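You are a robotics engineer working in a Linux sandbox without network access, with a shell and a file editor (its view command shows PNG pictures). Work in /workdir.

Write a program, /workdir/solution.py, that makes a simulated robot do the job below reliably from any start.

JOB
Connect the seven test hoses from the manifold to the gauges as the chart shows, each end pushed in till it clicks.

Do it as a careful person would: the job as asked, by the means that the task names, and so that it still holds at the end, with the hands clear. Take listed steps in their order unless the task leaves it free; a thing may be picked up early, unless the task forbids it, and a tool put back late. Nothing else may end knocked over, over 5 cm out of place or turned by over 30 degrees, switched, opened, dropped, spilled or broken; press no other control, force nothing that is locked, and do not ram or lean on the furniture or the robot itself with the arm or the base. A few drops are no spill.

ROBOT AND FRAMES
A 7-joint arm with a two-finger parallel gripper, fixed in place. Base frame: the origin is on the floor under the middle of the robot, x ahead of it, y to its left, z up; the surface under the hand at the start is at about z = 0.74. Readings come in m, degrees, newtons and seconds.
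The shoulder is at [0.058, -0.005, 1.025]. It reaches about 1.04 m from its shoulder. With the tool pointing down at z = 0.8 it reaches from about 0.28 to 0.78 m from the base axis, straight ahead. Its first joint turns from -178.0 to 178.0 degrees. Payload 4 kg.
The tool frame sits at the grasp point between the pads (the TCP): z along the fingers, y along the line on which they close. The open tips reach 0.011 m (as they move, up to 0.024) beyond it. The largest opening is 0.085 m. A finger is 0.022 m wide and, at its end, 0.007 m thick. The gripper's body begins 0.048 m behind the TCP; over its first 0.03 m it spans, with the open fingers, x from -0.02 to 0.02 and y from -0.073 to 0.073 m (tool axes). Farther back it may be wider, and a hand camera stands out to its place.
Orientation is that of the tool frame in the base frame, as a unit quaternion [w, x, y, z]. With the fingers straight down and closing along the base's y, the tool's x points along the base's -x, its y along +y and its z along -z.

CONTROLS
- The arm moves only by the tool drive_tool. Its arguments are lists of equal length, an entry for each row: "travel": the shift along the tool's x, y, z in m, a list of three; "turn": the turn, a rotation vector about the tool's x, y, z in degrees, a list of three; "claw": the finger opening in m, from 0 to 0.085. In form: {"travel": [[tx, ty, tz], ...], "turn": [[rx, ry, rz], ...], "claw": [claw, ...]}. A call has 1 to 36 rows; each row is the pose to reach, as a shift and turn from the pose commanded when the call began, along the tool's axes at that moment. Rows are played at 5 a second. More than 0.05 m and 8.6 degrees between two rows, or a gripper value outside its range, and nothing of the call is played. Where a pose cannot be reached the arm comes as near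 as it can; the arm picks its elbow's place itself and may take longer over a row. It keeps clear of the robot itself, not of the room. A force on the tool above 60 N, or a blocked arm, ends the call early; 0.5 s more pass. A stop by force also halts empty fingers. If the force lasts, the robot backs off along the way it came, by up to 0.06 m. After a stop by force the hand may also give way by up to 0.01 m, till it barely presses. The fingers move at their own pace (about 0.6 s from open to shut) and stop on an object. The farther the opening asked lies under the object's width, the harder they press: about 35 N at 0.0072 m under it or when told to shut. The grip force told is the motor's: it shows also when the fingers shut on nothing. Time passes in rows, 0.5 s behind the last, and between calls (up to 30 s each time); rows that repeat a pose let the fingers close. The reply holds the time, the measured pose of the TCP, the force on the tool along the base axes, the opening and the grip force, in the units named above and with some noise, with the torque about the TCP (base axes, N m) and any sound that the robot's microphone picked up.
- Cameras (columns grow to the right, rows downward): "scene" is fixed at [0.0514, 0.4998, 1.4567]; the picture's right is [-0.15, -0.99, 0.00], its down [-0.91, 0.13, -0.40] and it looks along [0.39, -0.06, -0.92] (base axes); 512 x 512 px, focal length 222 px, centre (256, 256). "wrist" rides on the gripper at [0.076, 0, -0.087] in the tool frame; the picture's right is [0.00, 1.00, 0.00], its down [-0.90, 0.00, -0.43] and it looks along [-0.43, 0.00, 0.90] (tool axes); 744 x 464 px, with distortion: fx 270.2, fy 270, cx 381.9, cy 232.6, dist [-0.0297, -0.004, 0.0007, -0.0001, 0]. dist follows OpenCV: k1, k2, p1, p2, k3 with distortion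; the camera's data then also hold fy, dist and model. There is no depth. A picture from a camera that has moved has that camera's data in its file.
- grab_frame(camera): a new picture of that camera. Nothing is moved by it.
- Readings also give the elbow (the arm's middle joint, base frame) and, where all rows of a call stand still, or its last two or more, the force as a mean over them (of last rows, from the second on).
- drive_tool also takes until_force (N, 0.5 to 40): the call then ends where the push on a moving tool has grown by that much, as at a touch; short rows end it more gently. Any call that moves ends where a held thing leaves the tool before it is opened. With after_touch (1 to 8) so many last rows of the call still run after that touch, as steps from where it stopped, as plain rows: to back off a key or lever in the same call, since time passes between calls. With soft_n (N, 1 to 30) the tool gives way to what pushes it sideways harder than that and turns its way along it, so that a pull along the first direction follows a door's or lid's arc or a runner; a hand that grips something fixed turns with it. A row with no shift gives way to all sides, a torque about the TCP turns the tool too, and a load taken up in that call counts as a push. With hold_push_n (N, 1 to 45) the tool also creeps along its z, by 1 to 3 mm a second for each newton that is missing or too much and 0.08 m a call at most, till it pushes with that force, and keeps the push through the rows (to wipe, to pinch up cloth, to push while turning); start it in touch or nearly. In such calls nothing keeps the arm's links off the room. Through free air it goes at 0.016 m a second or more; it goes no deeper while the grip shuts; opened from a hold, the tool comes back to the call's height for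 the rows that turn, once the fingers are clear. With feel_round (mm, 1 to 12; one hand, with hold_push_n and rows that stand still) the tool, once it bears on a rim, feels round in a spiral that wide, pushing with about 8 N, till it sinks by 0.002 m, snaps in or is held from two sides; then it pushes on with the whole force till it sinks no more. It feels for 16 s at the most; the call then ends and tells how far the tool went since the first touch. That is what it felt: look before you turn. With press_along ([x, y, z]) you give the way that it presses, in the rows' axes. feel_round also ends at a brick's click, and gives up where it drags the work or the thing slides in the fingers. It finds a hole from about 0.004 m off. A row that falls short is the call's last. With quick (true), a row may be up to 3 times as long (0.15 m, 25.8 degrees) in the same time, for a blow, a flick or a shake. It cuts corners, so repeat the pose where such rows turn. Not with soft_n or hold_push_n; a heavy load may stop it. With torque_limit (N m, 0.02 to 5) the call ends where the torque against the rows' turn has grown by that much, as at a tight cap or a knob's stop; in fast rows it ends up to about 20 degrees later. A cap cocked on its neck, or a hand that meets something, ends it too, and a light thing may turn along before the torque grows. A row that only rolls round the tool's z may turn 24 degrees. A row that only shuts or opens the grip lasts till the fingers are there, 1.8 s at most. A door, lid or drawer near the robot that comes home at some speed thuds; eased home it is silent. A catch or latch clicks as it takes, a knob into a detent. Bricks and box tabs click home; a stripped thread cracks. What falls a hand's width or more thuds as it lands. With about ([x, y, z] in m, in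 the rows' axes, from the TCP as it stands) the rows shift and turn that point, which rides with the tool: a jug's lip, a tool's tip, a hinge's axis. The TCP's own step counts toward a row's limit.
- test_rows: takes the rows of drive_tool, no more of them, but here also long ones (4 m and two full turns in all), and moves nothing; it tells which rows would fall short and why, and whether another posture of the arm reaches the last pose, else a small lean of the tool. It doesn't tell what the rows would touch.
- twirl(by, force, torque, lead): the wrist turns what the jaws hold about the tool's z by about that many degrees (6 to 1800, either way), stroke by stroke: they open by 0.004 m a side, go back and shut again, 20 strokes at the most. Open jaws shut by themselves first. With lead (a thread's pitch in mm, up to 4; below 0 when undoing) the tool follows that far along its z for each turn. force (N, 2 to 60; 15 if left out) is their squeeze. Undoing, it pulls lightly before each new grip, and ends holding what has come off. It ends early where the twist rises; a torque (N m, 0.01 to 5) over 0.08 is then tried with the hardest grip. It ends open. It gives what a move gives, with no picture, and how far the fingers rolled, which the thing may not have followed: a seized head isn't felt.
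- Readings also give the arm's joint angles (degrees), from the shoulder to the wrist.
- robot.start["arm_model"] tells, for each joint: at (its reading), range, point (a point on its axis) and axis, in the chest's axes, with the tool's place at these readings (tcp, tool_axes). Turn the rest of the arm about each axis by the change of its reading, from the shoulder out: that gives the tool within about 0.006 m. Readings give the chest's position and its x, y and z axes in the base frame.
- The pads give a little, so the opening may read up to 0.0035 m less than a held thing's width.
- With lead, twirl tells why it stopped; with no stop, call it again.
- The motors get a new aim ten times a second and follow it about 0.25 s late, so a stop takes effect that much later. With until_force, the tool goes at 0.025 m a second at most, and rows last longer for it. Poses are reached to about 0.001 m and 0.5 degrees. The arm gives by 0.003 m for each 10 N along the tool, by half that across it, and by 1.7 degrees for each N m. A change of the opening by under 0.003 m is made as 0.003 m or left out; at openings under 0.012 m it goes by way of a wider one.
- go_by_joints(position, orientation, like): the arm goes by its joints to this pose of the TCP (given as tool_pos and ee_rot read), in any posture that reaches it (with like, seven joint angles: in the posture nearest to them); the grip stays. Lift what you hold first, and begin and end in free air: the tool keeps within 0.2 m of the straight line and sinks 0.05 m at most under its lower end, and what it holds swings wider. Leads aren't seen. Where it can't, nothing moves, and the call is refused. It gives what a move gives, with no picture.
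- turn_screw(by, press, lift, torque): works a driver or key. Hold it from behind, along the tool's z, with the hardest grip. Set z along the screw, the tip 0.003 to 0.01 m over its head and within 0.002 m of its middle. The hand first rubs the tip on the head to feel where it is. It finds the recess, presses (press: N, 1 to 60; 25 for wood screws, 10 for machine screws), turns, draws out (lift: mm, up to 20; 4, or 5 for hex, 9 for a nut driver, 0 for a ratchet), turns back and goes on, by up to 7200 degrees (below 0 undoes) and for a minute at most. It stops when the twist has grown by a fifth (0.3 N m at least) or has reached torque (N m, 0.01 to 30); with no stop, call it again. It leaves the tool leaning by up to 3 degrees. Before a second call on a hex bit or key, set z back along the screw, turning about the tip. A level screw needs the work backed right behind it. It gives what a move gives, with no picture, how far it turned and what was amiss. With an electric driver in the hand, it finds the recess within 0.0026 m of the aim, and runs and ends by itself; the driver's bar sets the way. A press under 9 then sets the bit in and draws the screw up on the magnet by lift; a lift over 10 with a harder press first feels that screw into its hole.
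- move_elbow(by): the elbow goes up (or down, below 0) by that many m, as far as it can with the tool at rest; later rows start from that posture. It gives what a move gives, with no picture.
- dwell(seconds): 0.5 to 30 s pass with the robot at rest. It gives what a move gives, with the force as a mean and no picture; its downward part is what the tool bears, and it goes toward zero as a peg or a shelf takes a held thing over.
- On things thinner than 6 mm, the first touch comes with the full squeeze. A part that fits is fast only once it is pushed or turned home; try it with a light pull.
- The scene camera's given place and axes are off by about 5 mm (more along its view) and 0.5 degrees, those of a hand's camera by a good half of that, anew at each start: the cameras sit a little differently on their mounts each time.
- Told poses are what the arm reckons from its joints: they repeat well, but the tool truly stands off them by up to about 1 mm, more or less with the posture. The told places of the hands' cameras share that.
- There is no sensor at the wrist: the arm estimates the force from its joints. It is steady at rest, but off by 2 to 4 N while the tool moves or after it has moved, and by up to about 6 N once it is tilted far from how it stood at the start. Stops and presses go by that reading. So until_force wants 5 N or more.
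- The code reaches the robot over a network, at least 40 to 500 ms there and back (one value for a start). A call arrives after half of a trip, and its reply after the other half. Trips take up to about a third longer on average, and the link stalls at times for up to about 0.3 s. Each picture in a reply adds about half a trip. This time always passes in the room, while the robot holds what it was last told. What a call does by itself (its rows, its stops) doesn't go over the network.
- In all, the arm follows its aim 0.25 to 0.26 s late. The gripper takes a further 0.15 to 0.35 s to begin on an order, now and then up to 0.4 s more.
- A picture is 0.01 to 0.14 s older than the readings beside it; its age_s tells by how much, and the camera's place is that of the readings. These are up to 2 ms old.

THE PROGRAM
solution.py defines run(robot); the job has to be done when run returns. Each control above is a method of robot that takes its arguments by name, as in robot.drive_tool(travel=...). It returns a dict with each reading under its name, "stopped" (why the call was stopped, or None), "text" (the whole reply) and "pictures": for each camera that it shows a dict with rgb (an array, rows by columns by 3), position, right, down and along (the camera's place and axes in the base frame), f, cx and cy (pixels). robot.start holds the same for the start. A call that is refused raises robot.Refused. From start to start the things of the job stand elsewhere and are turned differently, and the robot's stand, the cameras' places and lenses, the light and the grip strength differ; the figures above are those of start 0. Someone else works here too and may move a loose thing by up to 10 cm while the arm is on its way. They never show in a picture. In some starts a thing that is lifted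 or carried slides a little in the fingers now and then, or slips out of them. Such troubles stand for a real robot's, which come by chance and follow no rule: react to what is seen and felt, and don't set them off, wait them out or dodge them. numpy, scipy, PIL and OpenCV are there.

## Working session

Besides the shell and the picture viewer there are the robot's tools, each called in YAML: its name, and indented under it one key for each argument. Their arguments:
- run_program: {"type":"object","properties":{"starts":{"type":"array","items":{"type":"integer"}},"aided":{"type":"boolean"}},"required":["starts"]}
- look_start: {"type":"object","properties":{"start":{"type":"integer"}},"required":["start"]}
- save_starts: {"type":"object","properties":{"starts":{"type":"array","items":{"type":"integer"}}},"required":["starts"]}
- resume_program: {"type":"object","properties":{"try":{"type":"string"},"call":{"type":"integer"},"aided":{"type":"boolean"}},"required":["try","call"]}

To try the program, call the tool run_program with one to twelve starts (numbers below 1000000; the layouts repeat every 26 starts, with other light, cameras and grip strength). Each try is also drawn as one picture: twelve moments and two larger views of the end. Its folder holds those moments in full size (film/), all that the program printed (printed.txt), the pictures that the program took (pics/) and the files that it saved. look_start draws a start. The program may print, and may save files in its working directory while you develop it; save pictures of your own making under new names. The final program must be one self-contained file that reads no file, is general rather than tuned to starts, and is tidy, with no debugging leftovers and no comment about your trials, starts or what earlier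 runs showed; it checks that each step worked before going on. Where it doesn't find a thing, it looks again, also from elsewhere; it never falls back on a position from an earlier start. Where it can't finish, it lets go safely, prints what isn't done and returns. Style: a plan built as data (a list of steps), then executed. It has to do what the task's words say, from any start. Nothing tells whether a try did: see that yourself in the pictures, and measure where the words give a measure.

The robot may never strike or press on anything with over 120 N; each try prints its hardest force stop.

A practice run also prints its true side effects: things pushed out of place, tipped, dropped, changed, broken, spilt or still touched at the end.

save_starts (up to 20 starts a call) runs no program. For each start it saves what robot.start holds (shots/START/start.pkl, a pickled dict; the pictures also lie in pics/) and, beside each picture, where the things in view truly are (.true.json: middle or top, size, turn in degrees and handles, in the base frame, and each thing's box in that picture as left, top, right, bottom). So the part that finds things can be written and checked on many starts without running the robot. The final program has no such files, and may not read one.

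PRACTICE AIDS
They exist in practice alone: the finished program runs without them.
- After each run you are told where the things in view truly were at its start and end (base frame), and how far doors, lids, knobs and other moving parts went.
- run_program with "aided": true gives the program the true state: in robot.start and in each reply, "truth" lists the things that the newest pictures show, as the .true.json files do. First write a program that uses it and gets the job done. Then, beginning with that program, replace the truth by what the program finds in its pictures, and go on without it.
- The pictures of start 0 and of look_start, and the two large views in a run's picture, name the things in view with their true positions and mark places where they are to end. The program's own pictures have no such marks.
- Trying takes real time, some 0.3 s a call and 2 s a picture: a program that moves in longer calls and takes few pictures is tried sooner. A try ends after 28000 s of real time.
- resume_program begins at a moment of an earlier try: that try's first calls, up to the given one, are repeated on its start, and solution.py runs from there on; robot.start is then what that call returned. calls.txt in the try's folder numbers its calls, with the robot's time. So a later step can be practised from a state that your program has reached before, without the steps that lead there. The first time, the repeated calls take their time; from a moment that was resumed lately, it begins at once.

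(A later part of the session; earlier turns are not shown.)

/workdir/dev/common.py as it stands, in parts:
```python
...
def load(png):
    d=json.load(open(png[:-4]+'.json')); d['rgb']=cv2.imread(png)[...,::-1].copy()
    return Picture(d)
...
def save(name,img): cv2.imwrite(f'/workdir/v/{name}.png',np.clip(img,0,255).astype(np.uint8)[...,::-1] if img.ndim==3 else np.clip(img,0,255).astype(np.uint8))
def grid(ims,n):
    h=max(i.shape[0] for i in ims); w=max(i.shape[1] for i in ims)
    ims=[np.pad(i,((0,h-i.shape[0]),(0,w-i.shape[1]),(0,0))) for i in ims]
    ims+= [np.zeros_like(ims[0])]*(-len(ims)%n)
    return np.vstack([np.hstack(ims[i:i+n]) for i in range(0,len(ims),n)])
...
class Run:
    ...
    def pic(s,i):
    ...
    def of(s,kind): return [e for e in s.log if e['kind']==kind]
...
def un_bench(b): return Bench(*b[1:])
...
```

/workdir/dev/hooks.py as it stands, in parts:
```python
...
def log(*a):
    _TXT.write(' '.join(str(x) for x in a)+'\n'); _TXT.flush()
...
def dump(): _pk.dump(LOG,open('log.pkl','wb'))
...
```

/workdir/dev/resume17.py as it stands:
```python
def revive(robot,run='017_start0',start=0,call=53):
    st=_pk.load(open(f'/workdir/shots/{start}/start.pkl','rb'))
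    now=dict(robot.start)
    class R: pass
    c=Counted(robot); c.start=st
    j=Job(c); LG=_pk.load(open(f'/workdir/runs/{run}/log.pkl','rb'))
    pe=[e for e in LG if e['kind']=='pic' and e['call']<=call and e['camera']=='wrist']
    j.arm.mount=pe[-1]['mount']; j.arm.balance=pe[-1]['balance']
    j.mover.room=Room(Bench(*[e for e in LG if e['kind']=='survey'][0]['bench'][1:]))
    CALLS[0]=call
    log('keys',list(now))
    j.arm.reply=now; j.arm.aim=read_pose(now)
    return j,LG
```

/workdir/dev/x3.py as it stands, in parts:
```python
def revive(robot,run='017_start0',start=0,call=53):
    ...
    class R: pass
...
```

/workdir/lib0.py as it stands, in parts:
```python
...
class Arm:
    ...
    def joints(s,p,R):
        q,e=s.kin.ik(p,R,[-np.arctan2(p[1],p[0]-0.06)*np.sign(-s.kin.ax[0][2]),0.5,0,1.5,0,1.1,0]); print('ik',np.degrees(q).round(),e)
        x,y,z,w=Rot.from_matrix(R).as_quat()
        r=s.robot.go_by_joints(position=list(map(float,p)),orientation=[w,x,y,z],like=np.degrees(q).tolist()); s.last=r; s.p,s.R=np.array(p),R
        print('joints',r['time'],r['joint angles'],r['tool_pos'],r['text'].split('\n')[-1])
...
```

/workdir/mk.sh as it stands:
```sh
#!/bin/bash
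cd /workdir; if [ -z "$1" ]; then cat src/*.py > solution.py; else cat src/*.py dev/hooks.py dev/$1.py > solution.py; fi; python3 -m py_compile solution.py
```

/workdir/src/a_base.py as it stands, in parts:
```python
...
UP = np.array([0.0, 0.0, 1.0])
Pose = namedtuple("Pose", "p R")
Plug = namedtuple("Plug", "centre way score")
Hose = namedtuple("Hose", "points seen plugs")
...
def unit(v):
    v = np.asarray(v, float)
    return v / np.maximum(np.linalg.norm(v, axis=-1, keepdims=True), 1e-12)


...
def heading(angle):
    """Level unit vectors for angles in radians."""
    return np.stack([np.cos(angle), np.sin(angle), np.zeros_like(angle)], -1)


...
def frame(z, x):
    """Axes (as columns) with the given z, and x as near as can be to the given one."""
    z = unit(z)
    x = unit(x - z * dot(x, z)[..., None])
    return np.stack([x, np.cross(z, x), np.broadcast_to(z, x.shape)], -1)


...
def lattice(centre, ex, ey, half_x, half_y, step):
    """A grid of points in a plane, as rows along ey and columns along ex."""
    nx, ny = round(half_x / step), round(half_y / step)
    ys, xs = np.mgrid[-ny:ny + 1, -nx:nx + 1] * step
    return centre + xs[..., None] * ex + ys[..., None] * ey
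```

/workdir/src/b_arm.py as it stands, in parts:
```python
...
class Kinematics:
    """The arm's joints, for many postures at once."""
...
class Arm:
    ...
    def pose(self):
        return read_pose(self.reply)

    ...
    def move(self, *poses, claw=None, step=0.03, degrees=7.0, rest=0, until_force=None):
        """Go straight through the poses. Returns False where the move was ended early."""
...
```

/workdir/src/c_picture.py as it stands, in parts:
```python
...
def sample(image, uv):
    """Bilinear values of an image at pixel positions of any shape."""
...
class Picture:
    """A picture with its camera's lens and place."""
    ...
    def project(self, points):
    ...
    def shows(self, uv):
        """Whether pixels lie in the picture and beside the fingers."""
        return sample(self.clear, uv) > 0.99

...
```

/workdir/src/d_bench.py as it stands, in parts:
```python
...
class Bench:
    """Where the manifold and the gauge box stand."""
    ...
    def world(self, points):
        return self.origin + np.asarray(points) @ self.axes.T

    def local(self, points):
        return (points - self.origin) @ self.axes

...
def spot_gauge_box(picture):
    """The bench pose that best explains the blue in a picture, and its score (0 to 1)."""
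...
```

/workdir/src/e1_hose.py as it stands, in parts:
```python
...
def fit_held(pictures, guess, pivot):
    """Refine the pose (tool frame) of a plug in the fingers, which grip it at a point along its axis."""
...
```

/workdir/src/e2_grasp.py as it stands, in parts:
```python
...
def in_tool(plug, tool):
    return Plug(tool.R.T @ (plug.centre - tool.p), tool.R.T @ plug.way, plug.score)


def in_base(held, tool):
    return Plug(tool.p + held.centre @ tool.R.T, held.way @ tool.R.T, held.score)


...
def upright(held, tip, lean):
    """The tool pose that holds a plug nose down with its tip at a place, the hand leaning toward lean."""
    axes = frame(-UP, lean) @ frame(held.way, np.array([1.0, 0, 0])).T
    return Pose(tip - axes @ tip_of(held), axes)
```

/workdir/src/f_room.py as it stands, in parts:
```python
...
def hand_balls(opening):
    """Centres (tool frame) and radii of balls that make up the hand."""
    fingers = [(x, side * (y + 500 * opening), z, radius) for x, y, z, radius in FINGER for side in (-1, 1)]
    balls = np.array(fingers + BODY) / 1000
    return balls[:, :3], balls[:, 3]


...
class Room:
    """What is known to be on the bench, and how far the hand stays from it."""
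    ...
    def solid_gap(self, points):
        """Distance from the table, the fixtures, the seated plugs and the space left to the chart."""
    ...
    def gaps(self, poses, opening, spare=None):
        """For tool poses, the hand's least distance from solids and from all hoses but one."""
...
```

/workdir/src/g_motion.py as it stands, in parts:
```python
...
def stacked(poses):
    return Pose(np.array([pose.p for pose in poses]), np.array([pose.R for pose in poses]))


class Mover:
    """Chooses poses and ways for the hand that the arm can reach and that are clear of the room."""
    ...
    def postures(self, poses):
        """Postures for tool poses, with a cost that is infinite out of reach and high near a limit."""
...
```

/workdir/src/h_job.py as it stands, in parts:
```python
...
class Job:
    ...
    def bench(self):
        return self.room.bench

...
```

resume_program:
  try: "017_start0"
  call: 52
  aided: true

```text
start 0: the program ran to its end; ended at 215 s after 41 calls; force stops 0; side effects: none; picture: runs/019_start0/film.png
truly, at the start (base frame, m): red test hose middle [0.469, 0.242, 0.743]; red hose plug middle [0.378, 0.301, 0.747], turned 126.0 degrees; red hose plug middle [0.406, 0.33, 0.747], turned 141.0 degrees; blue test hose middle [0.013, 0.634, 0.743]; blue hose plug middle [0.079, 0.549, 0.747], turned 139.0 degrees; blue hose plug middle [0.106, 0.58, 0.747], turned 147.0 degrees; yellow test hose middle [0.691, 0.388, 0.743]; yellow hose plug middle [0.593, 0.433, 0.747], turned 148.0 degrees; yellow hose plug middle [0.616, 0.466, 0.747], turned 145.0 degrees; green test hose middle [0.14, 0.784, 0.744]; green hose plug middle [0.229, 0.724, 0.748], turned -22.0 degrees; green hose plug middle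 [0.248, 0.761, 0.747], turned 175.0 degrees; white test hose middle [0.533, 0.184, 0.745]; white hose plug middle [0.432, 0.217, 0.747], turned 90.0 degrees; white hose plug middle [0.448, 0.25, 0.748], turned -27.0 degrees; orange test hose middle [0.155, 0.73, 0.745]
truly, at the end (base frame, m): red test hose middle [0.469, 0.243, 0.743]; red hose plug middle [0.377, 0.301, 0.747], turned 138.0 degrees; red hose plug middle [0.406, 0.33, 0.747], turned 138.0 degrees; blue test hose middle [0.013, 0.634, 0.743]; blue hose plug middle [0.079, 0.549, 0.747], turned 139.0 degrees; blue hose plug middle [0.106, 0.58, 0.747], turned 147.0 degrees; yellow test hose middle [0.691, 0.388, 0.743]; yellow hose plug middle [0.593, 0.433, 0.747], turned 148.0 degrees; yellow hose plug middle [0.616, 0.466, 0.747], turned 145.0 degrees; green test hose middle [0.14, 0.784, 0.744]; green hose plug middle [0.229, 0.724, 0.748], turned -22.0 degrees; green hose plug middle [0.248, 0.761, 0.747], turned 175.0 degrees; white test hose middle [0.443, 0.428, 0.786]; white hose plug middle [0.492, 0.29, 0.749], turned -169.0 degrees; white hose plug middle [0.358, 0.45, 0.801], turned -8.0 degrees; orange test hose middle [0.155, 0.73, 0.745]
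```

```bash
cd /workdir && grep -vE "PIC|keys" runs/019_start0/log.txt | sed -E 's/q \[[^]]*\]//; s/stopped in row.*/STOP/' | cut -c1-150
```

```text
   TRUTH [44.6  0.8 69. ] tilt 6 [0.783, 0.835] in tool [-4.3  1.1 25.5]
  held [-3.7  0.6 25.6] pitch 43.2 yaw 5.7 0.67
54 drive 157.8 3  z0.8268 F [-1.5, -0.9, -0.7] o 0.0176 35.2   
   TRUTH [45.3  0.1 72. ] tilt 3 [0.786, 0.837] in tool [-5.1  0.6 25.2]
  held [-5.2  0.7 25.3] pitch 39.0 yaw 6.1 0.68
56 drive 159.7 2  z0.8279 F [0.3, -0.9, 0.0] o 0.0176 34.9   
57 drive 161.1 3  z0.8266 F [-0.28, -3.45, 1.53] o 0.0176 34.7   
58 drive 164.0 12  z0.8211 F [-0.5, -1.6, 0.6] o 0.0176 35.1 STOP
TOUCH 0 depth 2.3
59 drive 165.4 3  z0.8211 F [-0.31, -1.54, 0.79] o 0.0176 34.8   
60 drive 167.0 4  z0.8208 F [-0.37, -1.89, 3.2] o 0.0176 34.6   
   push 1 depth 2.6 [0.1 0.3 2.4] [0.25, -0.37, 0.12]
61 drive 168.6 4  z0.8200 F [-2.24, -2.31, 6.08] o 0.0176 34.7   
   push 2 depth 3.4 [1.9 0.8 5.3] [0.37, -0.41, 0.27]
62 drive 170.2 4  z0.8179 F [0.25, 0.03, 5.51] o 0.0176 34.8   
   push 3 depth 5.5 [-0.6 -1.6  4.7] [0.16, -0.26, 0.06]
63 drive 171.8 4  z0.8171 F [-2.34, -1.15, 7.57] o 0.0173 34.3   
   push 4 depth 6.2 [ 2.  -0.4  6.8] [0.18, -0.58, 0.09]
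64 drive 173.4 4  z0.8168 F [-1.93, -1.5, 8.98] o 0.0173 34.8   
   push 5 depth 6.5 [ 1.6 -0.   8.2] [0.21, -0.67, 0.12]
65 drive 175.0 4  z0.8164 F [-2.05, 0.01, 13.18] o 0.0173 35.0   
   push 6 depth 6.8 [ 1.7 -1.6 12.4] [0.17, -0.66, -0.02]
   TRUTH [43.9  1.5 60. ] tilt 4 [0.775, 0.826] in tool [-4.6  0.6 25.2]
  held [-6.1  0.4 26. ] pitch 39.5 yaw 1.9 0.73
67 drive 176.8 1  z0.8164 F [-0.4, 0.3, 1.5] o 0.0173 34.3   
68 drive 178.4 3  z0.8165 F [-1.46, -0.6, 0.59] o 0.0218 0.1   
   TRUTH [44.6  0.8 61. ] tilt 3 [0.775, 0.826] in tool [-5.4  0.5 24.6]
  held [-6.5  0.6 25.5] pitch 34.0 yaw 3.3 0.71
70 drive 180.5 3  z0.8411 F [-1.0, -1.9, 0.2] o 0.0218 0.0   
   TRUTH [44.6  0.8 61. ] tilt 3 [0.775, 0.826] in tool [19.6  2.  35.9]
  held [19.6  1.1 35.2] pitch 38.1 yaw 0.5 0.65
72 drive 183.3 3  z0.8409 F [-1.05, -1.86, 0.25] o 0.0093 35.3   
   TRUTH [46.1  0.8 61. ] tilt 3 [0.776, 0.826] in tool [18.8  0.9 36.3]
  held [19.2  0.6 34.7] pitch 38.2 yaw 1.0 0.72
74 drive 185.6 4  z0.8409 F [-1.51, -2.55, 4.12] o 0.0093 34.9   
   push 1 depth 6.9 [0.5 0.7 3.9] [0.24, -0.13, 0.16]
75 drive 187.2 4  z0.8409 F [-1.36, -1.92, 8.18] o 0.0093 34.4   
   push 2 depth 6.9 [0.3 0.1 7.9] [0.1, 0.02, 0.05]
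76 drive 188.8 4  z0.8407 F [-0.58, -2.84, 11.3] o 0.0093 35.2   
   push 3 depth 7.0 [-0.5  1.  11. ] [0.01, -0.01, -0.01]
77 drive 190.4 4  z0.8406 F [-2.66, -2.56, 14.53] o 0.0093 35.3   
   push 4 depth 7.1 [ 1.6  0.7 14.3] [0.2, -0.22, 0.12]
78 drive 192.0 4  z0.8404 F [-3.03, -2.8, 16.24] o 0.0093 34.9   
   push 5 depth 7.3 [ 2.   0.9 16. ] [0.08, -0.24, 0.09]
79 drive 193.7 4  z0.8397 F [-2.11, -1.54, 18.47] o 0.0093 35.0   
   push 6 depth 8.0 [ 1.1 -0.3 18.2] [0.04, -0.36, 0.07]
80 drive 195.2 4  z0.8373 F [-0.32, -4.01, 20.01] o 0.0093 34.6   
   push 7 depth 10.4 [-0.7  2.2 19.8] [0.28, -0.14, 0.45]
81 drive 196.8 4  z0.8355 F [-1.41, -1.56, 20.18] o 0.0093 35.0   
   push 8 depth 12.2 [ 0.4 -0.3 19.9] [0.01, -0.21, 0.2]
82 drive 198.5 4  z0.8347 F [-1.91, -2.92, 22.05] o 0.0093 35.0   
   push 9 depth 13.0 [ 0.9  1.1 21.8] [0.1, -0.25, 0.19]
83 drive 200.2 4  z0.8347 F [-2.39, -3.63, 25.76] o 0.0093 35.0   
   push 10 depth 13.0 [ 1.3  1.8 25.5] [0.05, -0.25, 0.17]
84 drive 201.8 4  z0.8346 F [-1.59, -1.93, 29.0] o 0.0093 34.9   
   push 11 depth 13.1 [ 0.5  0.1 28.8] [-0.12, -0.16, 0.04]
85 drive 203.4 4  z0.8345 F [-1.73, -3.08, 32.55] o 0.0093 34.4   
   push 12 depth 13.2 [ 0.7  1.2 32.3] [-0.26, -0.08, -0.04]
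86 drive 205.0 4  z0.8344 F [-3.14, -3.53, 35.95] o 0.0093 34.8   
   push 13 depth 13.2 [ 2.1  1.7 35.7] [-0.15, -0.11, 0.04]
87 drive 206.6 4  z0.8343 F [-2.54, -4.2, 39.17] o 0.0093 35.0   
   push 14 depth 13.3 [ 1.5  2.3 38.9] [-0.21, -0.22, -0.01]
88 drive 208.2 4  z0.8342 F [-2.27, -4.1, 42.19] o 0.0093 35.0   
   push 15 depth 13.4 [ 1.2  2.2 41.9] [-0.15, -0.25, 0.02]
89 drive 209.8 4  z0.8343 F [-3.73, -4.12, 46.13] o 0.0093 34.3   
   push 16 depth 13.3 [ 2.7  2.2 45.9] [-0.12, -0.17, 0.02]
   TRUTH [47.5  2.2 60. ] tilt 8 [0.774, 0.826] in tool [16.9  0.3 30.8]
  held [16.6 -0.  30.1] pitch 41.3 yaw -0.4 0.66
91 drive 212.3 1  z0.8342 F [-2.1, 1.3, 3.3] o 0.0093 34.5   
92 drive 214.6 2  z0.8349 F [-1.32, -0.63, 0.93] o 0.0294 0.1   
   TRUTH [45.3  1.5 61. ] tilt 3 [0.775, 0.826] in tool [17.6  2.5 29.6]
  held [16.2  0.7 36.5] pitch 30.0 yaw 3.0 0.54
```

```bash
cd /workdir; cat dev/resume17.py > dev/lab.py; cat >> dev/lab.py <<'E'
def L(j,p): return (j.bench.local(p)*1000).round(1)
def H(h): return '%s pitch %.1f yaw %.1f %.2f'%((h.centre*1000).round(1),np.degrees(np.arctan2(h.way[0],h.way[2])),np.degrees(h.way[1]),h.score)
def tr(j,colour):
    T=[t for t in (j.arm.robot.truth or []) if t['name']==colour+' hose plug']
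    return ' '.join('T%s tilt %s'%(L(j,np.array(t['centre'])),t.get('tilt')) for t in T if np.linalg.norm(t['centre']-j.arm.pose.p)<0.08)
E
cat dev/lab.py > dev/x3.py; cat >> dev/x3.py <<'E'
def run(robot):
    j,LG=revive(robot,call=70); arm=j.arm; b=j.bench
    lean=unit(-b.ex-b.ey); side=np.cross(UP,lean); top=b.ports[4]
    arm.claw=0.022
    t=np.radians(50); R=frame(-np.sin(t)*UP-np.cos(t)*lean,lean)
    plug=Plug(top+0.018*UP,-UP,1)
    P=Pose(plug.centre+0.0105*UP-R@np.array([0.011,0,0.0244]),R); held=in_tool(plug,P)
    def look(pivot=-0.02):
        p=arm.look(); h=fit_held([p],held,pivot); w=in_base(h,p.tool); log('  held',H(h),'centre off',(np.array([lean,side,UP])@(w.centre-top)*1000).round(1),tr(j,'white')); return h
    try:
        arm.move(P,step=0.005,rest=1); look()
        arm.move(claw=0,rest=2); look()
        F0=arm.force; off=np.zeros(3); Q=np.eye(3); c=arm.clicks
        for k in range(1,14):
            off=off-0.002*UP
            arm.move(Pose(P.p+off,Q@P.R),step=0.002,rest=2); F=arm.force-F0
            e=arm.pose.p-P.p; r=Rotation.from_matrix(arm.pose.R@P.R.T).as_rotvec(); A=np.array([lean,side,UP])
            log('   push',k,'e',(A@e*1000).round(1),'rot',np.degrees(A@r).round(1),'off',(A@off*1000).round(1),'F',(A@F).round(1),tr(j,'white'))
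            off[:2]-=0.7*e[:2]; Q=Rotation.from_rotvec(-0.7*r).as_matrix()@Q
            if arm.clicks>c: break
            if k%4==0: look()
        look()
    finally: dump()
E
./mk.sh x3; cat > lg.sh <<'E'
#!/bin/bash
grep -vE "PIC|keys|^[0-9]+ (drive|go_by)" $(ls -d /workdir/runs/$1*|tail -1)/log.txt | cut -c1-${2:-170}
E
chmod +x lg.sh
```

```text
(no output)
```

resume_program:
  try: "019_start0"
  call: 70
  aided: true

```text
start 0: the program ran to its end; ended at 200 s after 14 calls; force stops 0; side effects: th white hose b is still touched; picture: runs/020_start0/film.png
truly, at the start (base frame, m): red test hose middle [0.469, 0.242, 0.743]; red hose plug middle [0.378, 0.301, 0.747], turned 126.0 degrees; red hose plug middle [0.406, 0.33, 0.747], turned 141.0 degrees; blue test hose middle [0.013, 0.634, 0.743]; blue hose plug middle [0.079, 0.549, 0.747], turned 139.0 degrees; blue hose plug middle [0.106, 0.58, 0.747], turned 147.0 degrees; yellow test hose middle [0.691, 0.388, 0.743]; yellow hose plug middle [0.593, 0.433, 0.747], turned 148.0 degrees; yellow hose plug middle [0.616, 0.466, 0.747], turned 145.0 degrees; green test hose middle [0.14, 0.784, 0.744]; green hose plug middle [0.229, 0.724, 0.748], turned -22.0 degrees; green hose plug middle [0.248, 0.761, 0.747], turned 175.0 degrees; white test hose middle [0.533, 0.184, 0.745]; white hose plug middle [0.432, 0.217, 0.747], turned 90.0 degrees; white hose plug middle [0.448, 0.25, 0.748], turned -27.0 degrees; orange test hose middle [0.155, 0.73, 0.745]
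truly, at the end (base frame, m): red test hose middle [0.469, 0.243, 0.743]; red hose plug middle [0.377, 0.301, 0.747], turned 138.0 degrees; red hose plug middle [0.406, 0.33, 0.747], turned 138.0 degrees; blue test hose middle [0.013, 0.634, 0.743]; blue hose plug middle [0.079, 0.549, 0.747], turned 139.0 degrees; blue hose plug middle [0.106, 0.58, 0.747], turned 147.0 degrees; yellow test hose middle [0.691, 0.388, 0.743]; yellow hose plug middle [0.593, 0.433, 0.747], turned 148.0 degrees; yellow hose plug middle [0.616, 0.466, 0.747], turned 145.0 degrees; green test hose middle [0.14, 0.784, 0.744]; green hose plug middle [0.229, 0.724, 0.748], turned -22.0 degrees; green hose plug middle [0.248, 0.761, 0.747], turned 175.0 degrees; white test hose middle [0.443, 0.427, 0.785]; white hose plug middle [0.492, 0.29, 0.749], turned -169.0 degrees; white hose plug middle [0.357, 0.449, 0.795], turned -10.0 degrees; orange test hose middle [0.155, 0.73, 0.745]
```

```bash
cd /workdir && ./lg.sh 020; grep -c heard runs/020_start0/log.txt
```

```text
  held [16.4 -0.6 32.3] pitch 36.5 yaw -1.1 0.74 centre off [-1.1 -0.4 19.2] T[46.1  0.8 61. ] tilt 3
  held [16.4 -0.4 32.3] pitch 38.1 yaw -0.5 0.73 centre off [-1.1 -0.1 19.3] T[45.3  1.5 61. ] tilt 3
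   push 1 e [ 0.1 -0.6  0.1] rot [ 0.2 -0.1  0.3] off [ 0.  0. -2.] F [0.4 0.8 4.1] T[45.3  1.5 61. ] tilt 3
   push 2 e [ 0.3 -0.3  0. ] rot [-0.1  0.1 -0.3] off [-0.1  0.4 -4. ] F [1.6 1.7 6.3] T[46.1  0.8 61. ] tilt 2
   push 3 e [-0.3 -0.3 -0.3] rot [-0.1  0.4  0.1] off [-0.3  0.6 -6. ] F [1.1 3.  9.6] T[46.1  0.8 61. ] tilt 3
   push 4 e [-1.2 -0.5 -0.4] rot [-0.1  0.2  0. ] off [-0.1  0.8 -8. ] F [ 2.   3.1 13.3] T[46.1  2.2 60. ] tilt 4
  held [16.6 -0.4 30.9] pitch 40.2 yaw -0.9 0.70 centre off [-1.4 -0.4 19.8] T[46.1  2.2 60. ] tilt 4
   push 5 e [-1.4 -0.5 -0.6] rot [-0.   0.3 -0. ] off [  0.7   1.1 -10. ] F [ 0.3  0.4 15.5] T[46.1  2.2 60. ] tilt 5
   push 6 e [-1.6 -0.3 -0.9] rot [ 0.   0.2 -0.3] off [  1.7   1.4 -12. ] F [-1.   0.6 17.7] T[46.8  1.5 60. ] tilt 5
   push 7 e [-0.5 -0.4 -2.3] rot [-0.1  0.4 -0.1] off [  2.8   1.6 -14. ] F [-1.3  1.6 20.2] T[46.1  0.8 59. ] tilt 4
   push 8 e [ 0.4  0.1 -6.7] rot [-0.2 -0.2  0.3] off [  3.1   1.9 -16. ] F [-1.3  3.  15.5] T[45.3  0.1 55. ] tilt 1
  held [15.9  0.2 31.1] pitch 38.9 yaw 0.3 0.60 centre off [ 0.2 -0.  13.7] T[45.3  0.1 55. ] tilt 1
1
```

```bash
cd /workdir; cat > dev/t_lean.py <<'E'
exec(open('/workdir/dev/common.py').read())
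import multiprocessing as mp
class A: pass
def job(s):
    st=pickle.load(open(f'/workdir/shots/{s}/start.pkl','rb'))
    b=spot_gauge_box(Picture(st['pictures']['scene']))[0]
    arm=A(); arm.joints=Kinematics(st); room=Room(b); mv=Mover(arm,room)
    held=Plug(np.array([-0.005,0,0.0248]),unit([np.sin(0.7),0,np.cos(0.7)]),0)
    angs=np.arange(-180,180,15.)
    out=[]
    for port in (1,3,5,7,10,13):
        leans=heading(np.radians(angs)+b.yaw+np.pi)
        P=stacked([upright(held,b.ports[port]-0.007*UP,l) for l in leans])
        q,strain=mv.postures(P)
        out.append(''.join('.' if not np.isfinite(x) else str(min(9,int(x*2))) for x in strain))
    return s,b,out,np.linalg.norm((b.origin-arm.joints.points[0])[:2]),np.degrees(b.yaw-np.arctan2(*(b.origin-arm.joints.points[0])[1::-1]))
if __name__=='__main__':
    with mp.Pool(2) as p: R=p.map(job,range(26))
    pickle.dump({s:(b.origin[0],b.origin[1],b.yaw) for s,b,*_ in R},open('/workdir/rough.pkl','wb'))
    print('cols: lean from +Y,(-X at 6), -Y at 12, (+X at 18)')
    for s,b,out,r,sk in sorted(R,key=lambda x:x[3]): print('%2d %.2f %3.0f'%(s,r,sk),' | '.join(o[6:19] for o in out[:3]),' || ',' '.join(o[5:8]+'/'+o[17:20] for o in out[3:]))
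    b=R[0][1]; room=Room(b); held=Plug(np.array([-0.005,0,0.0248]),unit([np.sin(0.7),0,np.cos(0.7)]),0)
    room.seated={2:'a',4:'b'}
    room.hoses={c:Hose(b.ports[k]+np.arange(0.04,0.12,0.005)[:,None]*UP,None,[]) for k,c in room.seated.items()}
    for a in range(0,100,15):
        P=stacked([upright(held,b.ports[3]-0.007*UP,heading(np.radians(a)+b.yaw+np.pi))])
        print(a,[np.round(np.array(room.gaps(P,o)).ravel()*1000,1) for o in (0.017,0.024)])
    room=Room(b)
    for a in range(45,136,15):
        P=stacked([upright(held,b.ports[10]-0.007*UP,heading(np.radians(a)+b.yaw+np.pi))]); c,r=hand_balls(0.024); pts=P.p+c@P.R[0].T
        print('gauge',a,np.round(1000*(room.solid_gap(pts)-r)[24:].min(),1))
E
OMP_NUM_THREADS=1 OPENBLAS_NUM_THREADS=1 python3 dev/t_lean.py
```

```text
cols: lean from +Y,(-X at 6), -Y at 12, (+X at 18)
20 0.35   5 0000......100 | 000......1000 | 00......10000  ||  000/000 000/000 000/000
25 0.35 -10 00000......00 | 0000......100 | 000......1000  ||  000/000 000/000 000/000
 2 0.38   3 00001.....000 | 0001.....0000 | 001.....00000  ||  000/000 000/000 000/000
 9 0.42  -2 000001...1000 | 00001....0000 | 0001....00000  ||  000/000 000/000 000/000
 3 0.42  -6 000001...1000 | 00001....0000 | 0000....10000  ||  100/000 000/000 000/000
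 5 0.43  -6 000000...1000 | 00000....0000 | 0000....00000  ||  300/000 000/000 000/000
13 0.43  -6 000000...1000 | 00000....0000 | 0000....00000  ||  300/000 000/000 000/000
10 0.44 -14 0000001..3000 | 000001...1000 | 00001....0000  ||  .10/000 000/000 000/000
 8 0.45  -5 000000..20000 | 00000...10000 | 0000...300000  ||  .00/000 000/000 000/000
14 0.47  -1 0000002.20000 | 00000..200000 | 00003.1400000  ||  .00/000 000/000 000/00.
16 0.47  -8 0000003214000 | 000004..30000 | 00000..200000  ||  .20/000 000/000 000/000
 7 0.47 -13 0000004123000 | 000000..20000 | 00000...00000  ||  ..0/000 100/000 000/000
 1 0.48 -10 0000003213000 | 000004.230000 | 00000..200000  ||  ..0/000 000/000 000/000
22 0.49 -14 0000003113000 | 0000002220000 | 000003.200000  ||  ..0/000 .00/000 000/000
 4 0.49 -14 0000003113000 | 0000002220000 | 000003.200000  ||  ..0/000 .00/000 000/000
21 0.49 -18 0000004112000 | 0000003210000 | 000004..30000  ||  .../000 .00/000 000/000
23 0.53  -0 0000041130000 | 0000021100000 | 0000310400000  ||  ..0/000 .00/00. 000/0..
19 0.54 -17 0000004123000 | 0000002114000 | 0000031130000  ||  .../000 ..0/000 .00/001
15 0.54  -4 0000042120000 | 0000031140000 | 0000411300000  ||  ..1/001 .00/00. .00/0..
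 6 0.54  -9 0000003214000 | 0000041130000 | 0000011200000  ||  .../001 .10/00. .00/00.
 0 0.55 -13 0000004114000 | 0000041120000 | 0000021140000  ||  .../001 ..0/001 .00/00.
18 0.56  -0 0000041130000 | 0000022250000 | 0000311400000  ||  ..0/00. .10/00. .00/0..
12 0.57  -0 0000041130000 | 0000522250000 | 0000311400000  ||  ..1/00. ..0/01. .00/1..
11 0.57  -4 0000052230000 | 0000032140000 | 0000412300000  ||  .../00. ..0/00. .00/0..
24 0.57  -9 0000003225000 | 0000041130000 | 0000522250000  ||  .../00. ..0/00. .00/0..
17 0.59 -31 ..00000422400 | 2000000322500 | 0000004113000  ||  .../001 .../000 ..0/000
0 [array([ 8.3, 22.6]), array([ 8.3, 20.2])]
15 [array([ 8.3, 11.8]), array([ 7.8, 10. ])]
30 [array([6.5, 0.5]), array([ 3. , -1.7])]
45 [array([ -0. , -10.8]), array([ -3.1, -12.8])]
60 [array([-4.6, -8.9]), array([ -4.9, -11.8])]
75 [array([-3.1, -9.8]), array([-1.9, -6.6])]
90 [array([ 4.1, -5.9]), array([ 6.8, -5.9])]
gauge 45 21.6
gauge 60 19.5
gauge 75 15.4
gauge 90 11.7
gauge 105 -1.3
gauge 120 -21.5
gauge 135 -33.4
```

```bash
cd /workdir && cat dev/t_survey.py; cat > dev/v_top.py <<'E'
exec(open('/workdir/dev/common.py').read())
ims=[]
for name in sys.argv[1:]:
    r=Run(name); b=un_bench(r.of('survey')[0]['bench'])
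    P=[r.pic(i) for i in sorted(r.meta)[7:17]]
    g=lattice(b.world([0,0.02,0.004]),b.ex,-b.ey,0.5,0.24,0.00125)
    best=np.full(g.shape[:2],9.); im=np.zeros(g.shape,np.float32)
    for p in P:
        uv=p.project(g); d=np.linalg.norm(g-p.position,axis=-1)+9*~p.shows(uv); m=d<best; im[m]=sample(p.rgb,uv)[m]; best=np.minimum(best,d)
    im=np.ascontiguousarray(np.clip(im,0,255).astype(np.uint8)); cv2.putText(im,name,(330,370),0,0.6,(255,0,255),2); ims.append(im)
save('top',grid(ims,2))
E
python3 dev/v_top.py 015_start2 015_start15 016_start6 016_start12 016_start18 016_start20 016_start23 016_start25
```

```text
exec(open('/workdir/dev/common.py').read())
import multiprocessing as mp
cv2.setNumThreads(1)
def one(n):
    R=Run(n); out={}; txt=n+': '
    for e in R.of('find_hose'):
        P,c,b=e['args']
        if c not in os.environ.get('C',c): continue
        P=[R.pic(i) for i in P]; b=un_bench(b)
        t=time.process_time(); h=find_hose(P,c,b); t=time.process_time()-t
        out.setdefault(c,[]).append((plain(h),[p.index for p in P],t))
    for c,v in out.items():
        v.sort(key=lambda x:-(rating(un_hose(x[0])) if x[0] else 0))
        txt+='  ## %-6s '%c+' || '.join('%.1fs %.2f %s'%(t,h[1].mean(),' '.join('%.2f'%p[2] for p in h[2])) if h else 'none' for h,_,t in v)
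    p=R.pic(list(R.meta)[1]); p.remount(R.meta[list(R.meta)[-1]]['mount']); im=u8(p)
    for c,v in out.items():
        if v[0][0]: draw_hose(im,p,un_hose(v[0][0]),c)
    return n,out,txt,im[:380]
def plain(h): return h and [h.points,h.seen,[tuple(p) for p in h.plugs]]
names=sys.argv[1:] or ['015_start2','015_start15']+[f'016_start{s}' for s in (0,6,12,18,20,23,25)]
with mp.Pool(2) as pool: res=pool.map(one,names)
for r in res: print(r[2])
pickle.dump({r[0]:r[1] for r in res},open('/workdir/v/survey.pkl','wb'))
save('m',grid([r[3] for r in res],2))
```

View /workdir/v/top.png

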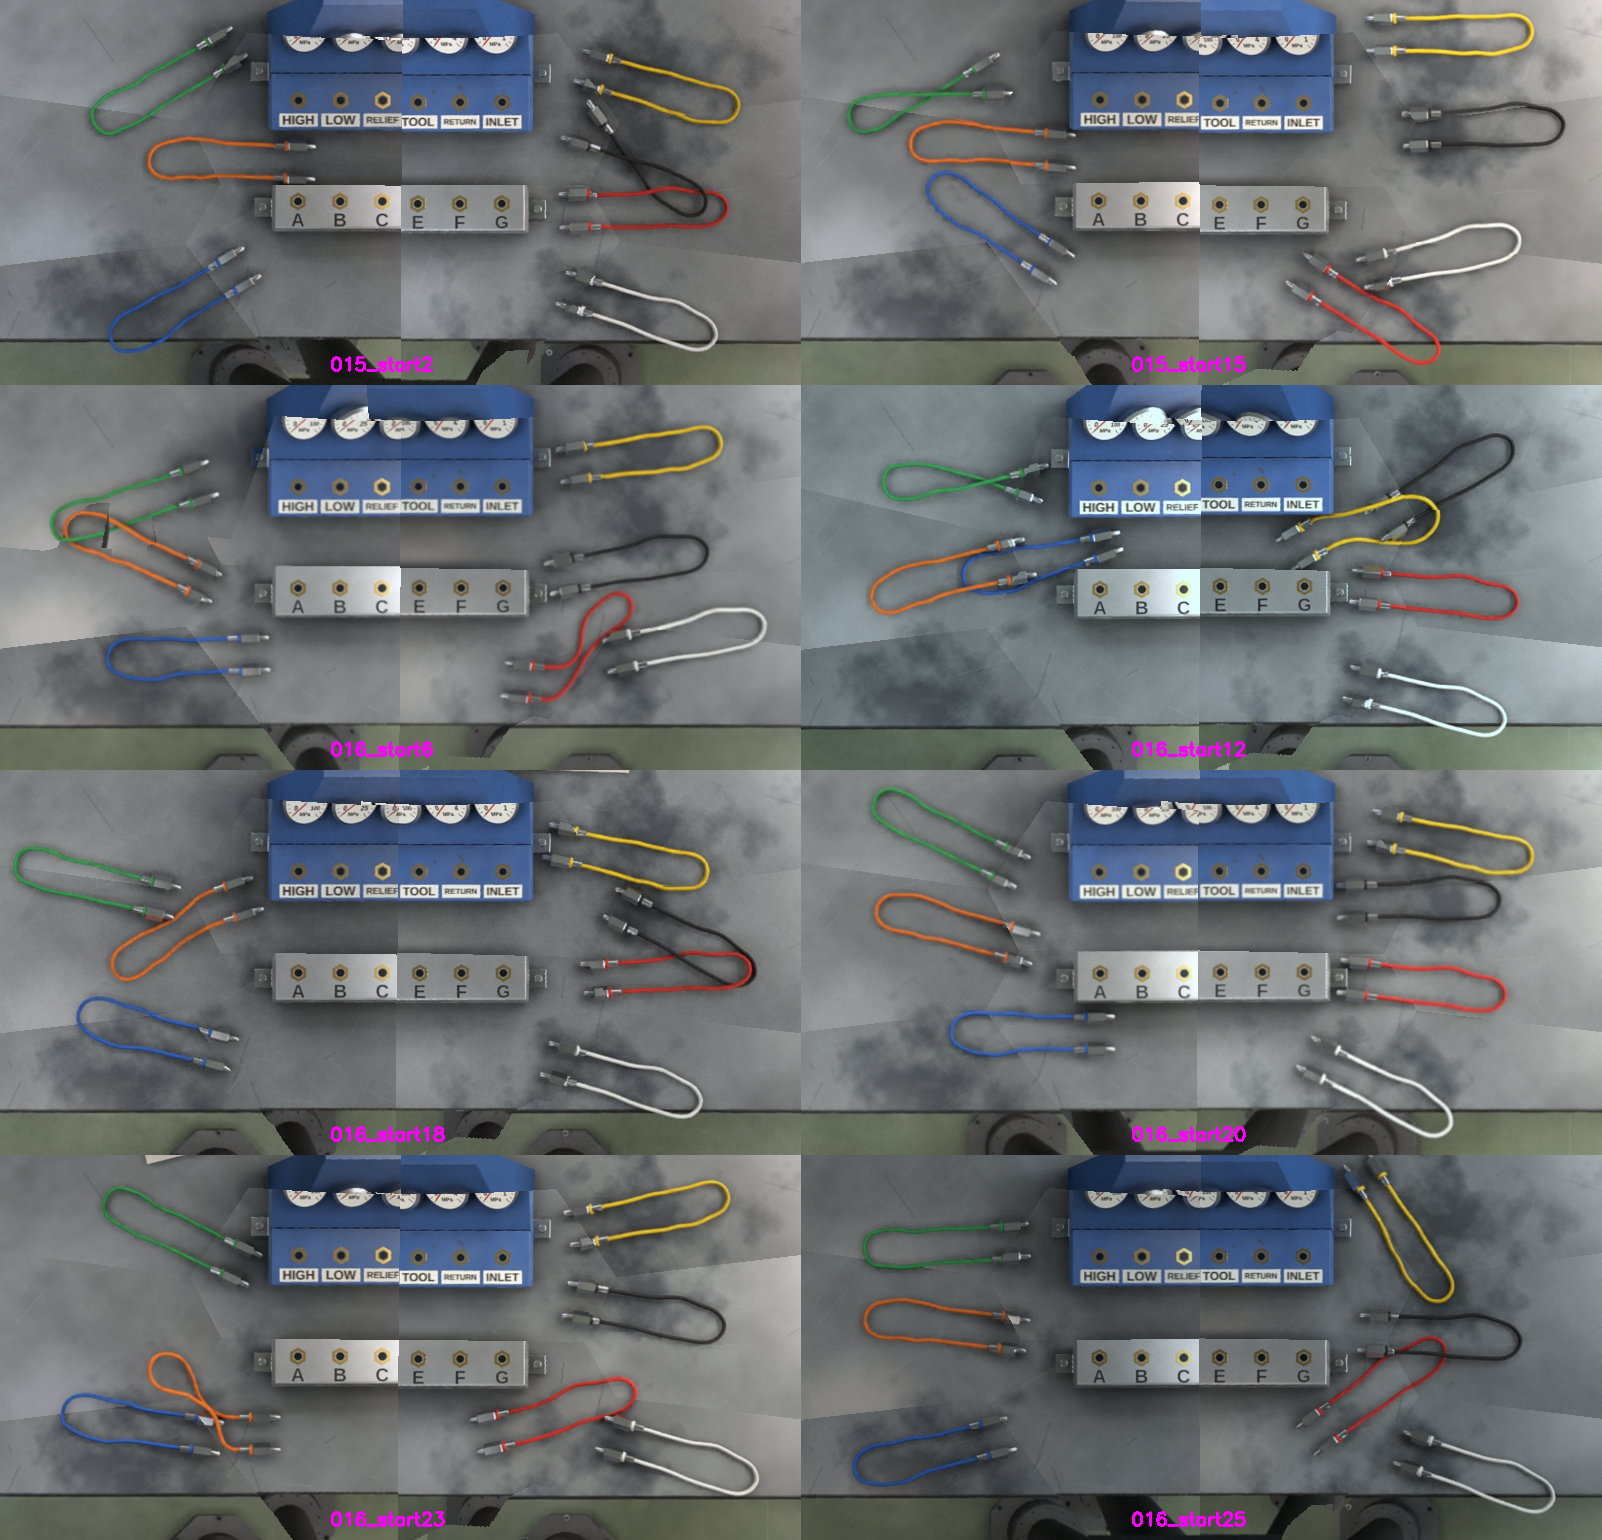

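```bash
cd /workdir
python3 - <<'E'
import cv2,numpy as np,glob
a=[cv2.resize(cv2.imread(f'/workdir/runs/017_start0/pics/{n}_scene.png')[60:400,130:470],None,fx=2.2,fy=2.2,interpolation=cv2.INTER_CUBIC) for n in ('062','064')]
cv2.imwrite('/workdir/v/m.png',np.hstack(a))
E
for r in 017_start0 018_start0 019_start0 020_start0; do stat -c '%n %y' runs/$r/solution.py runs/$r/log.txt runs/$r/film.png | cut -c1-60; done; ls runs/020_start0/film
```

```text
runs/017_start0/solution.py 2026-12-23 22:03:22.049119603 +0
runs/017_start0/log.txt 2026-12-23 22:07:36.365467004 +0000
runs/017_start0/film.png 1970-01-01 00:00:00.000000000 +0000
runs/018_start0/solution.py 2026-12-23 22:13:13.673323605 +0
runs/018_start0/log.txt 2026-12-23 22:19:07.925133403 +0000
runs/018_start0/film.png 1970-01-01 00:00:00.000000000 +0000
runs/019_start0/solution.py 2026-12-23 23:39:04.345140390 +0
runs/019_start0/log.txt 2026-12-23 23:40:55.241340385 +0000
runs/019_start0/film.png 1970-01-01 00:00:00.000000000 +0000
runs/020_start0/solution.py 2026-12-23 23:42:12.207213040 +0
runs/020_start0/log.txt 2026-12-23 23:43:17.097346368 +0000
runs/020_start0/film.png 1970-01-01 00:00:00.000000000 +0000
00_154s.png
01_154s.png
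02_164s.png
03_164s.png
04_174s.png
05_174s.png
06_185s.png
07_185s.png
08_196s.png
09_196s.png
10_200s.png
11_200s.png
```

View /workdir/v/m.png

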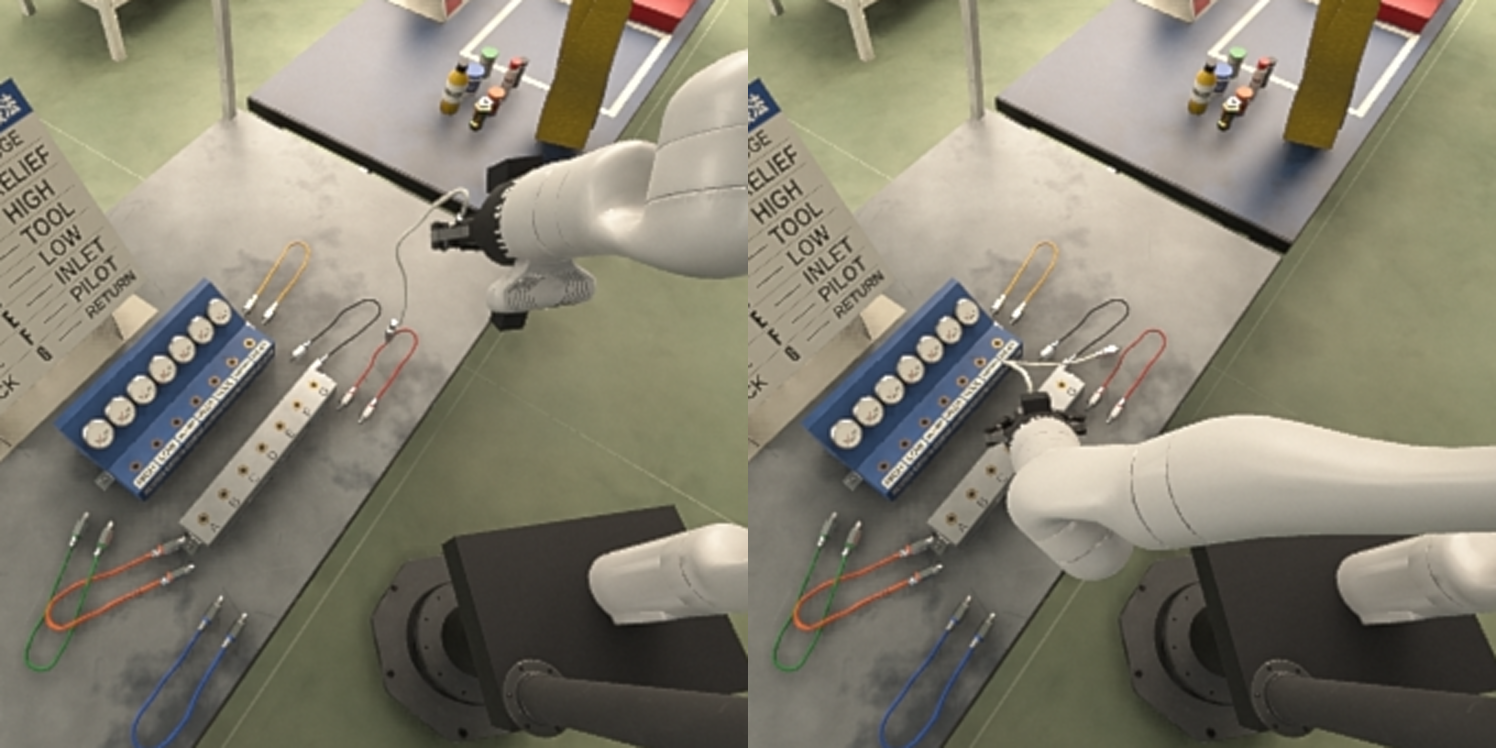

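View /workdir/runs/020_start0/film.png

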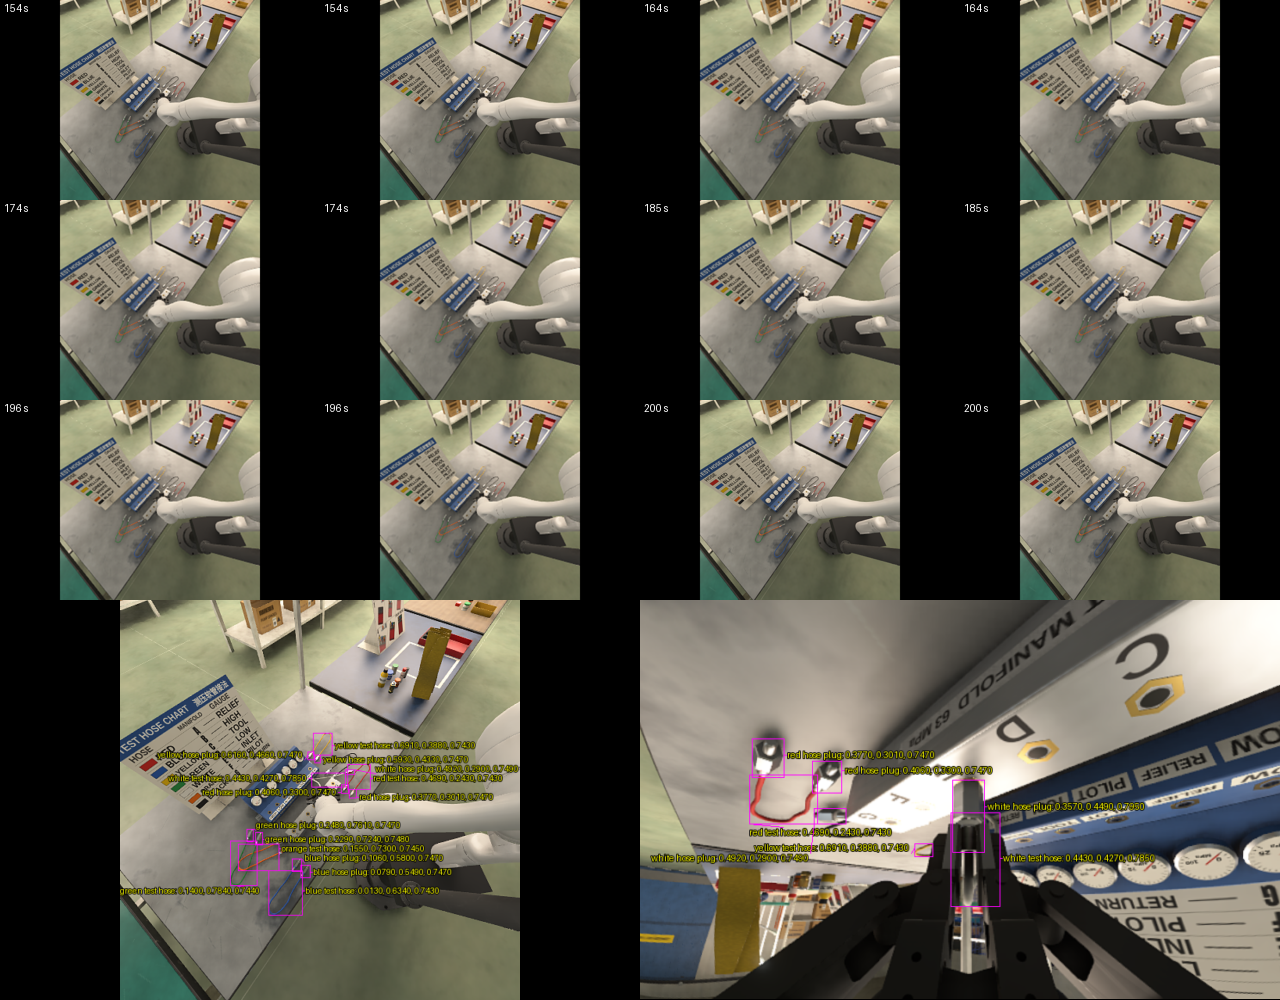

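```bash
cd /workdir && cat > dev/t.py <<'E'
exec(open('/workdir/dev/common.py').read())
R=pickle.load(open('rough.pkl','rb'))
for s in range(26):
    st=pickle.load(open(f'/workdir/shots/{s}/start.pkl','rb')); K=Kinematics(st); b=Bench(*R[s])
    c=np.array(st['pictures']['scene']['position']); d=c-K.points[0]; o=b.origin-K.points[0]
    print(s,'cam r %.2f az %4.0f z %.2f'%(np.hypot(*d[:2]),np.degrees(np.arctan2(d[1],d[0])),c[2]),'bench az %4.0f r %.2f'%(np.degrees(np.arctan2(o[1],o[0])),np.hypot(*o[:2])),end=' | ' if s%2==0 else '\n')
print(K.points[:2],np.degrees(K.limit).T)
E
python3 dev/t.py; head -16 runs/017_start14/log.txt | grep -v PIC | cut -c1-100; ls runs/017_start14/film
```

```text
0 cam r 0.50 az   91 z 1.46 bench az   61 r 0.55 | 1 cam r 0.65 az   91 z 1.46 bench az   58 r 0.48
2 cam r 0.65 az   91 z 1.46 bench az    6 r 0.38 | 3 cam r 0.60 az   56 z 1.46 bench az   52 r 0.42
4 cam r 0.60 az   56 z 1.46 bench az   59 r 0.49 | 5 cam r 0.73 az   62 z 1.46 bench az   52 r 0.43
6 cam r 0.60 az  -56 z 1.30 bench az   53 r 0.54 | 7 cam r 0.60 az  -56 z 1.46 bench az   51 r 0.47
8 cam r 0.50 az  -91 z 1.46 bench az    6 r 0.45 | 9 cam r 0.50 az   91 z 1.46 bench az   52 r 0.42
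10 cam r 0.50 az   91 z 1.46 bench az   59 r 0.44 | 11 cam r 0.53 az   72 z 1.30 bench az   49 r 0.57
12 cam r 0.67 az   76 z 1.46 bench az   46 r 0.57 | 13 cam r 0.67 az   76 z 1.30 bench az   53 r 0.43
14 cam r 0.60 az  -56 z 1.30 bench az   45 r 0.47 | 15 cam r 0.73 az  -62 z 1.46 bench az   -0 r 0.54
16 cam r 0.52 az   72 z 1.46 bench az  -35 r 0.47 | 17 cam r 0.73 az  -62 z 1.46 bench az  -60 r 0.59
18 cam r 0.67 az  -76 z 1.46 bench az   46 r 0.56 | 19 cam r 0.73 az   62 z 1.46 bench az   62 r 0.54
20 cam r 0.65 az  -91 z 1.30 bench az   -8 r 0.35 | 21 cam r 0.50 az   91 z 1.46 bench az   62 r 0.49
22 cam r 0.73 az   62 z 1.46 bench az   59 r 0.49 | 23 cam r 0.73 az   62 z 1.46 bench az   44 r 0.53
24 cam r 0.73 az  -62 z 1.30 bench az  -38 r 0.57 | 25 cam r 0.73 az  -62 z 1.46 bench az   11 r 0.35
[[ 0.0598  0.0001  0.8965]
 [ 0.0613 -0.0051  1.0249]] [[-175. -126. -175.    2. -175. -117. -175.]
 [ 175.  126.  175.  145.  175.  117.  175.]]
1 drive 1.2 1 q [67, 18, -2, 85, 0, 76, 109] z1.0412 F [-0.13, 0.07, 0.27] o 0.0296 0.1   
3 go_by 8.4 0 q [44, 24, 0, 77, 0, 81, -1] z1.0389 F [0.3, 1.9, -0.5] o 0.0296 0.0   
5 go_by 13.2 0 q [48, 30, 0, 89, -1, 60, 72] z0.9215 F [0.7, 1.5, 0.9] o 0.0296 0.1   
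7 go_by 17.7 0 q [45, 37, 0, 84, -3, 62, 3] z0.8822 F [-0.9, 0.5, -0.1] o 0.0296 0.0   
9 go_by 22.7 0 q [44, 35, 0, 85, 3, 61, -75] z0.8923 F [-0.4, 1.4, -0.2] o 0.0296 0.1   
11 go_by 33.6 0 q [2, 26, -4, 126, -68, 41, 122] z0.8907 F [-1.3, 0.1, 0.1] o 0.0296 0.1   
13 go_by 45.4 0 q [84, 24, 1, 120, 52, 44, -92] z0.8947 F [0.4, -0.5, -0.3] o 0.0296 0.0   
15 go_by_joints REFUSED it found no way there; nothing moved
16 go_by_joints REFUSED it found no way there; nothing moved
00_0s.png
01_8s.png
02_8s.png
03_18s.png
04_18s.png
05_23s.png
06_23s.png
07_34s.png
08_34s.png
09_45s.png
10_45s.png
11_47s.png
```

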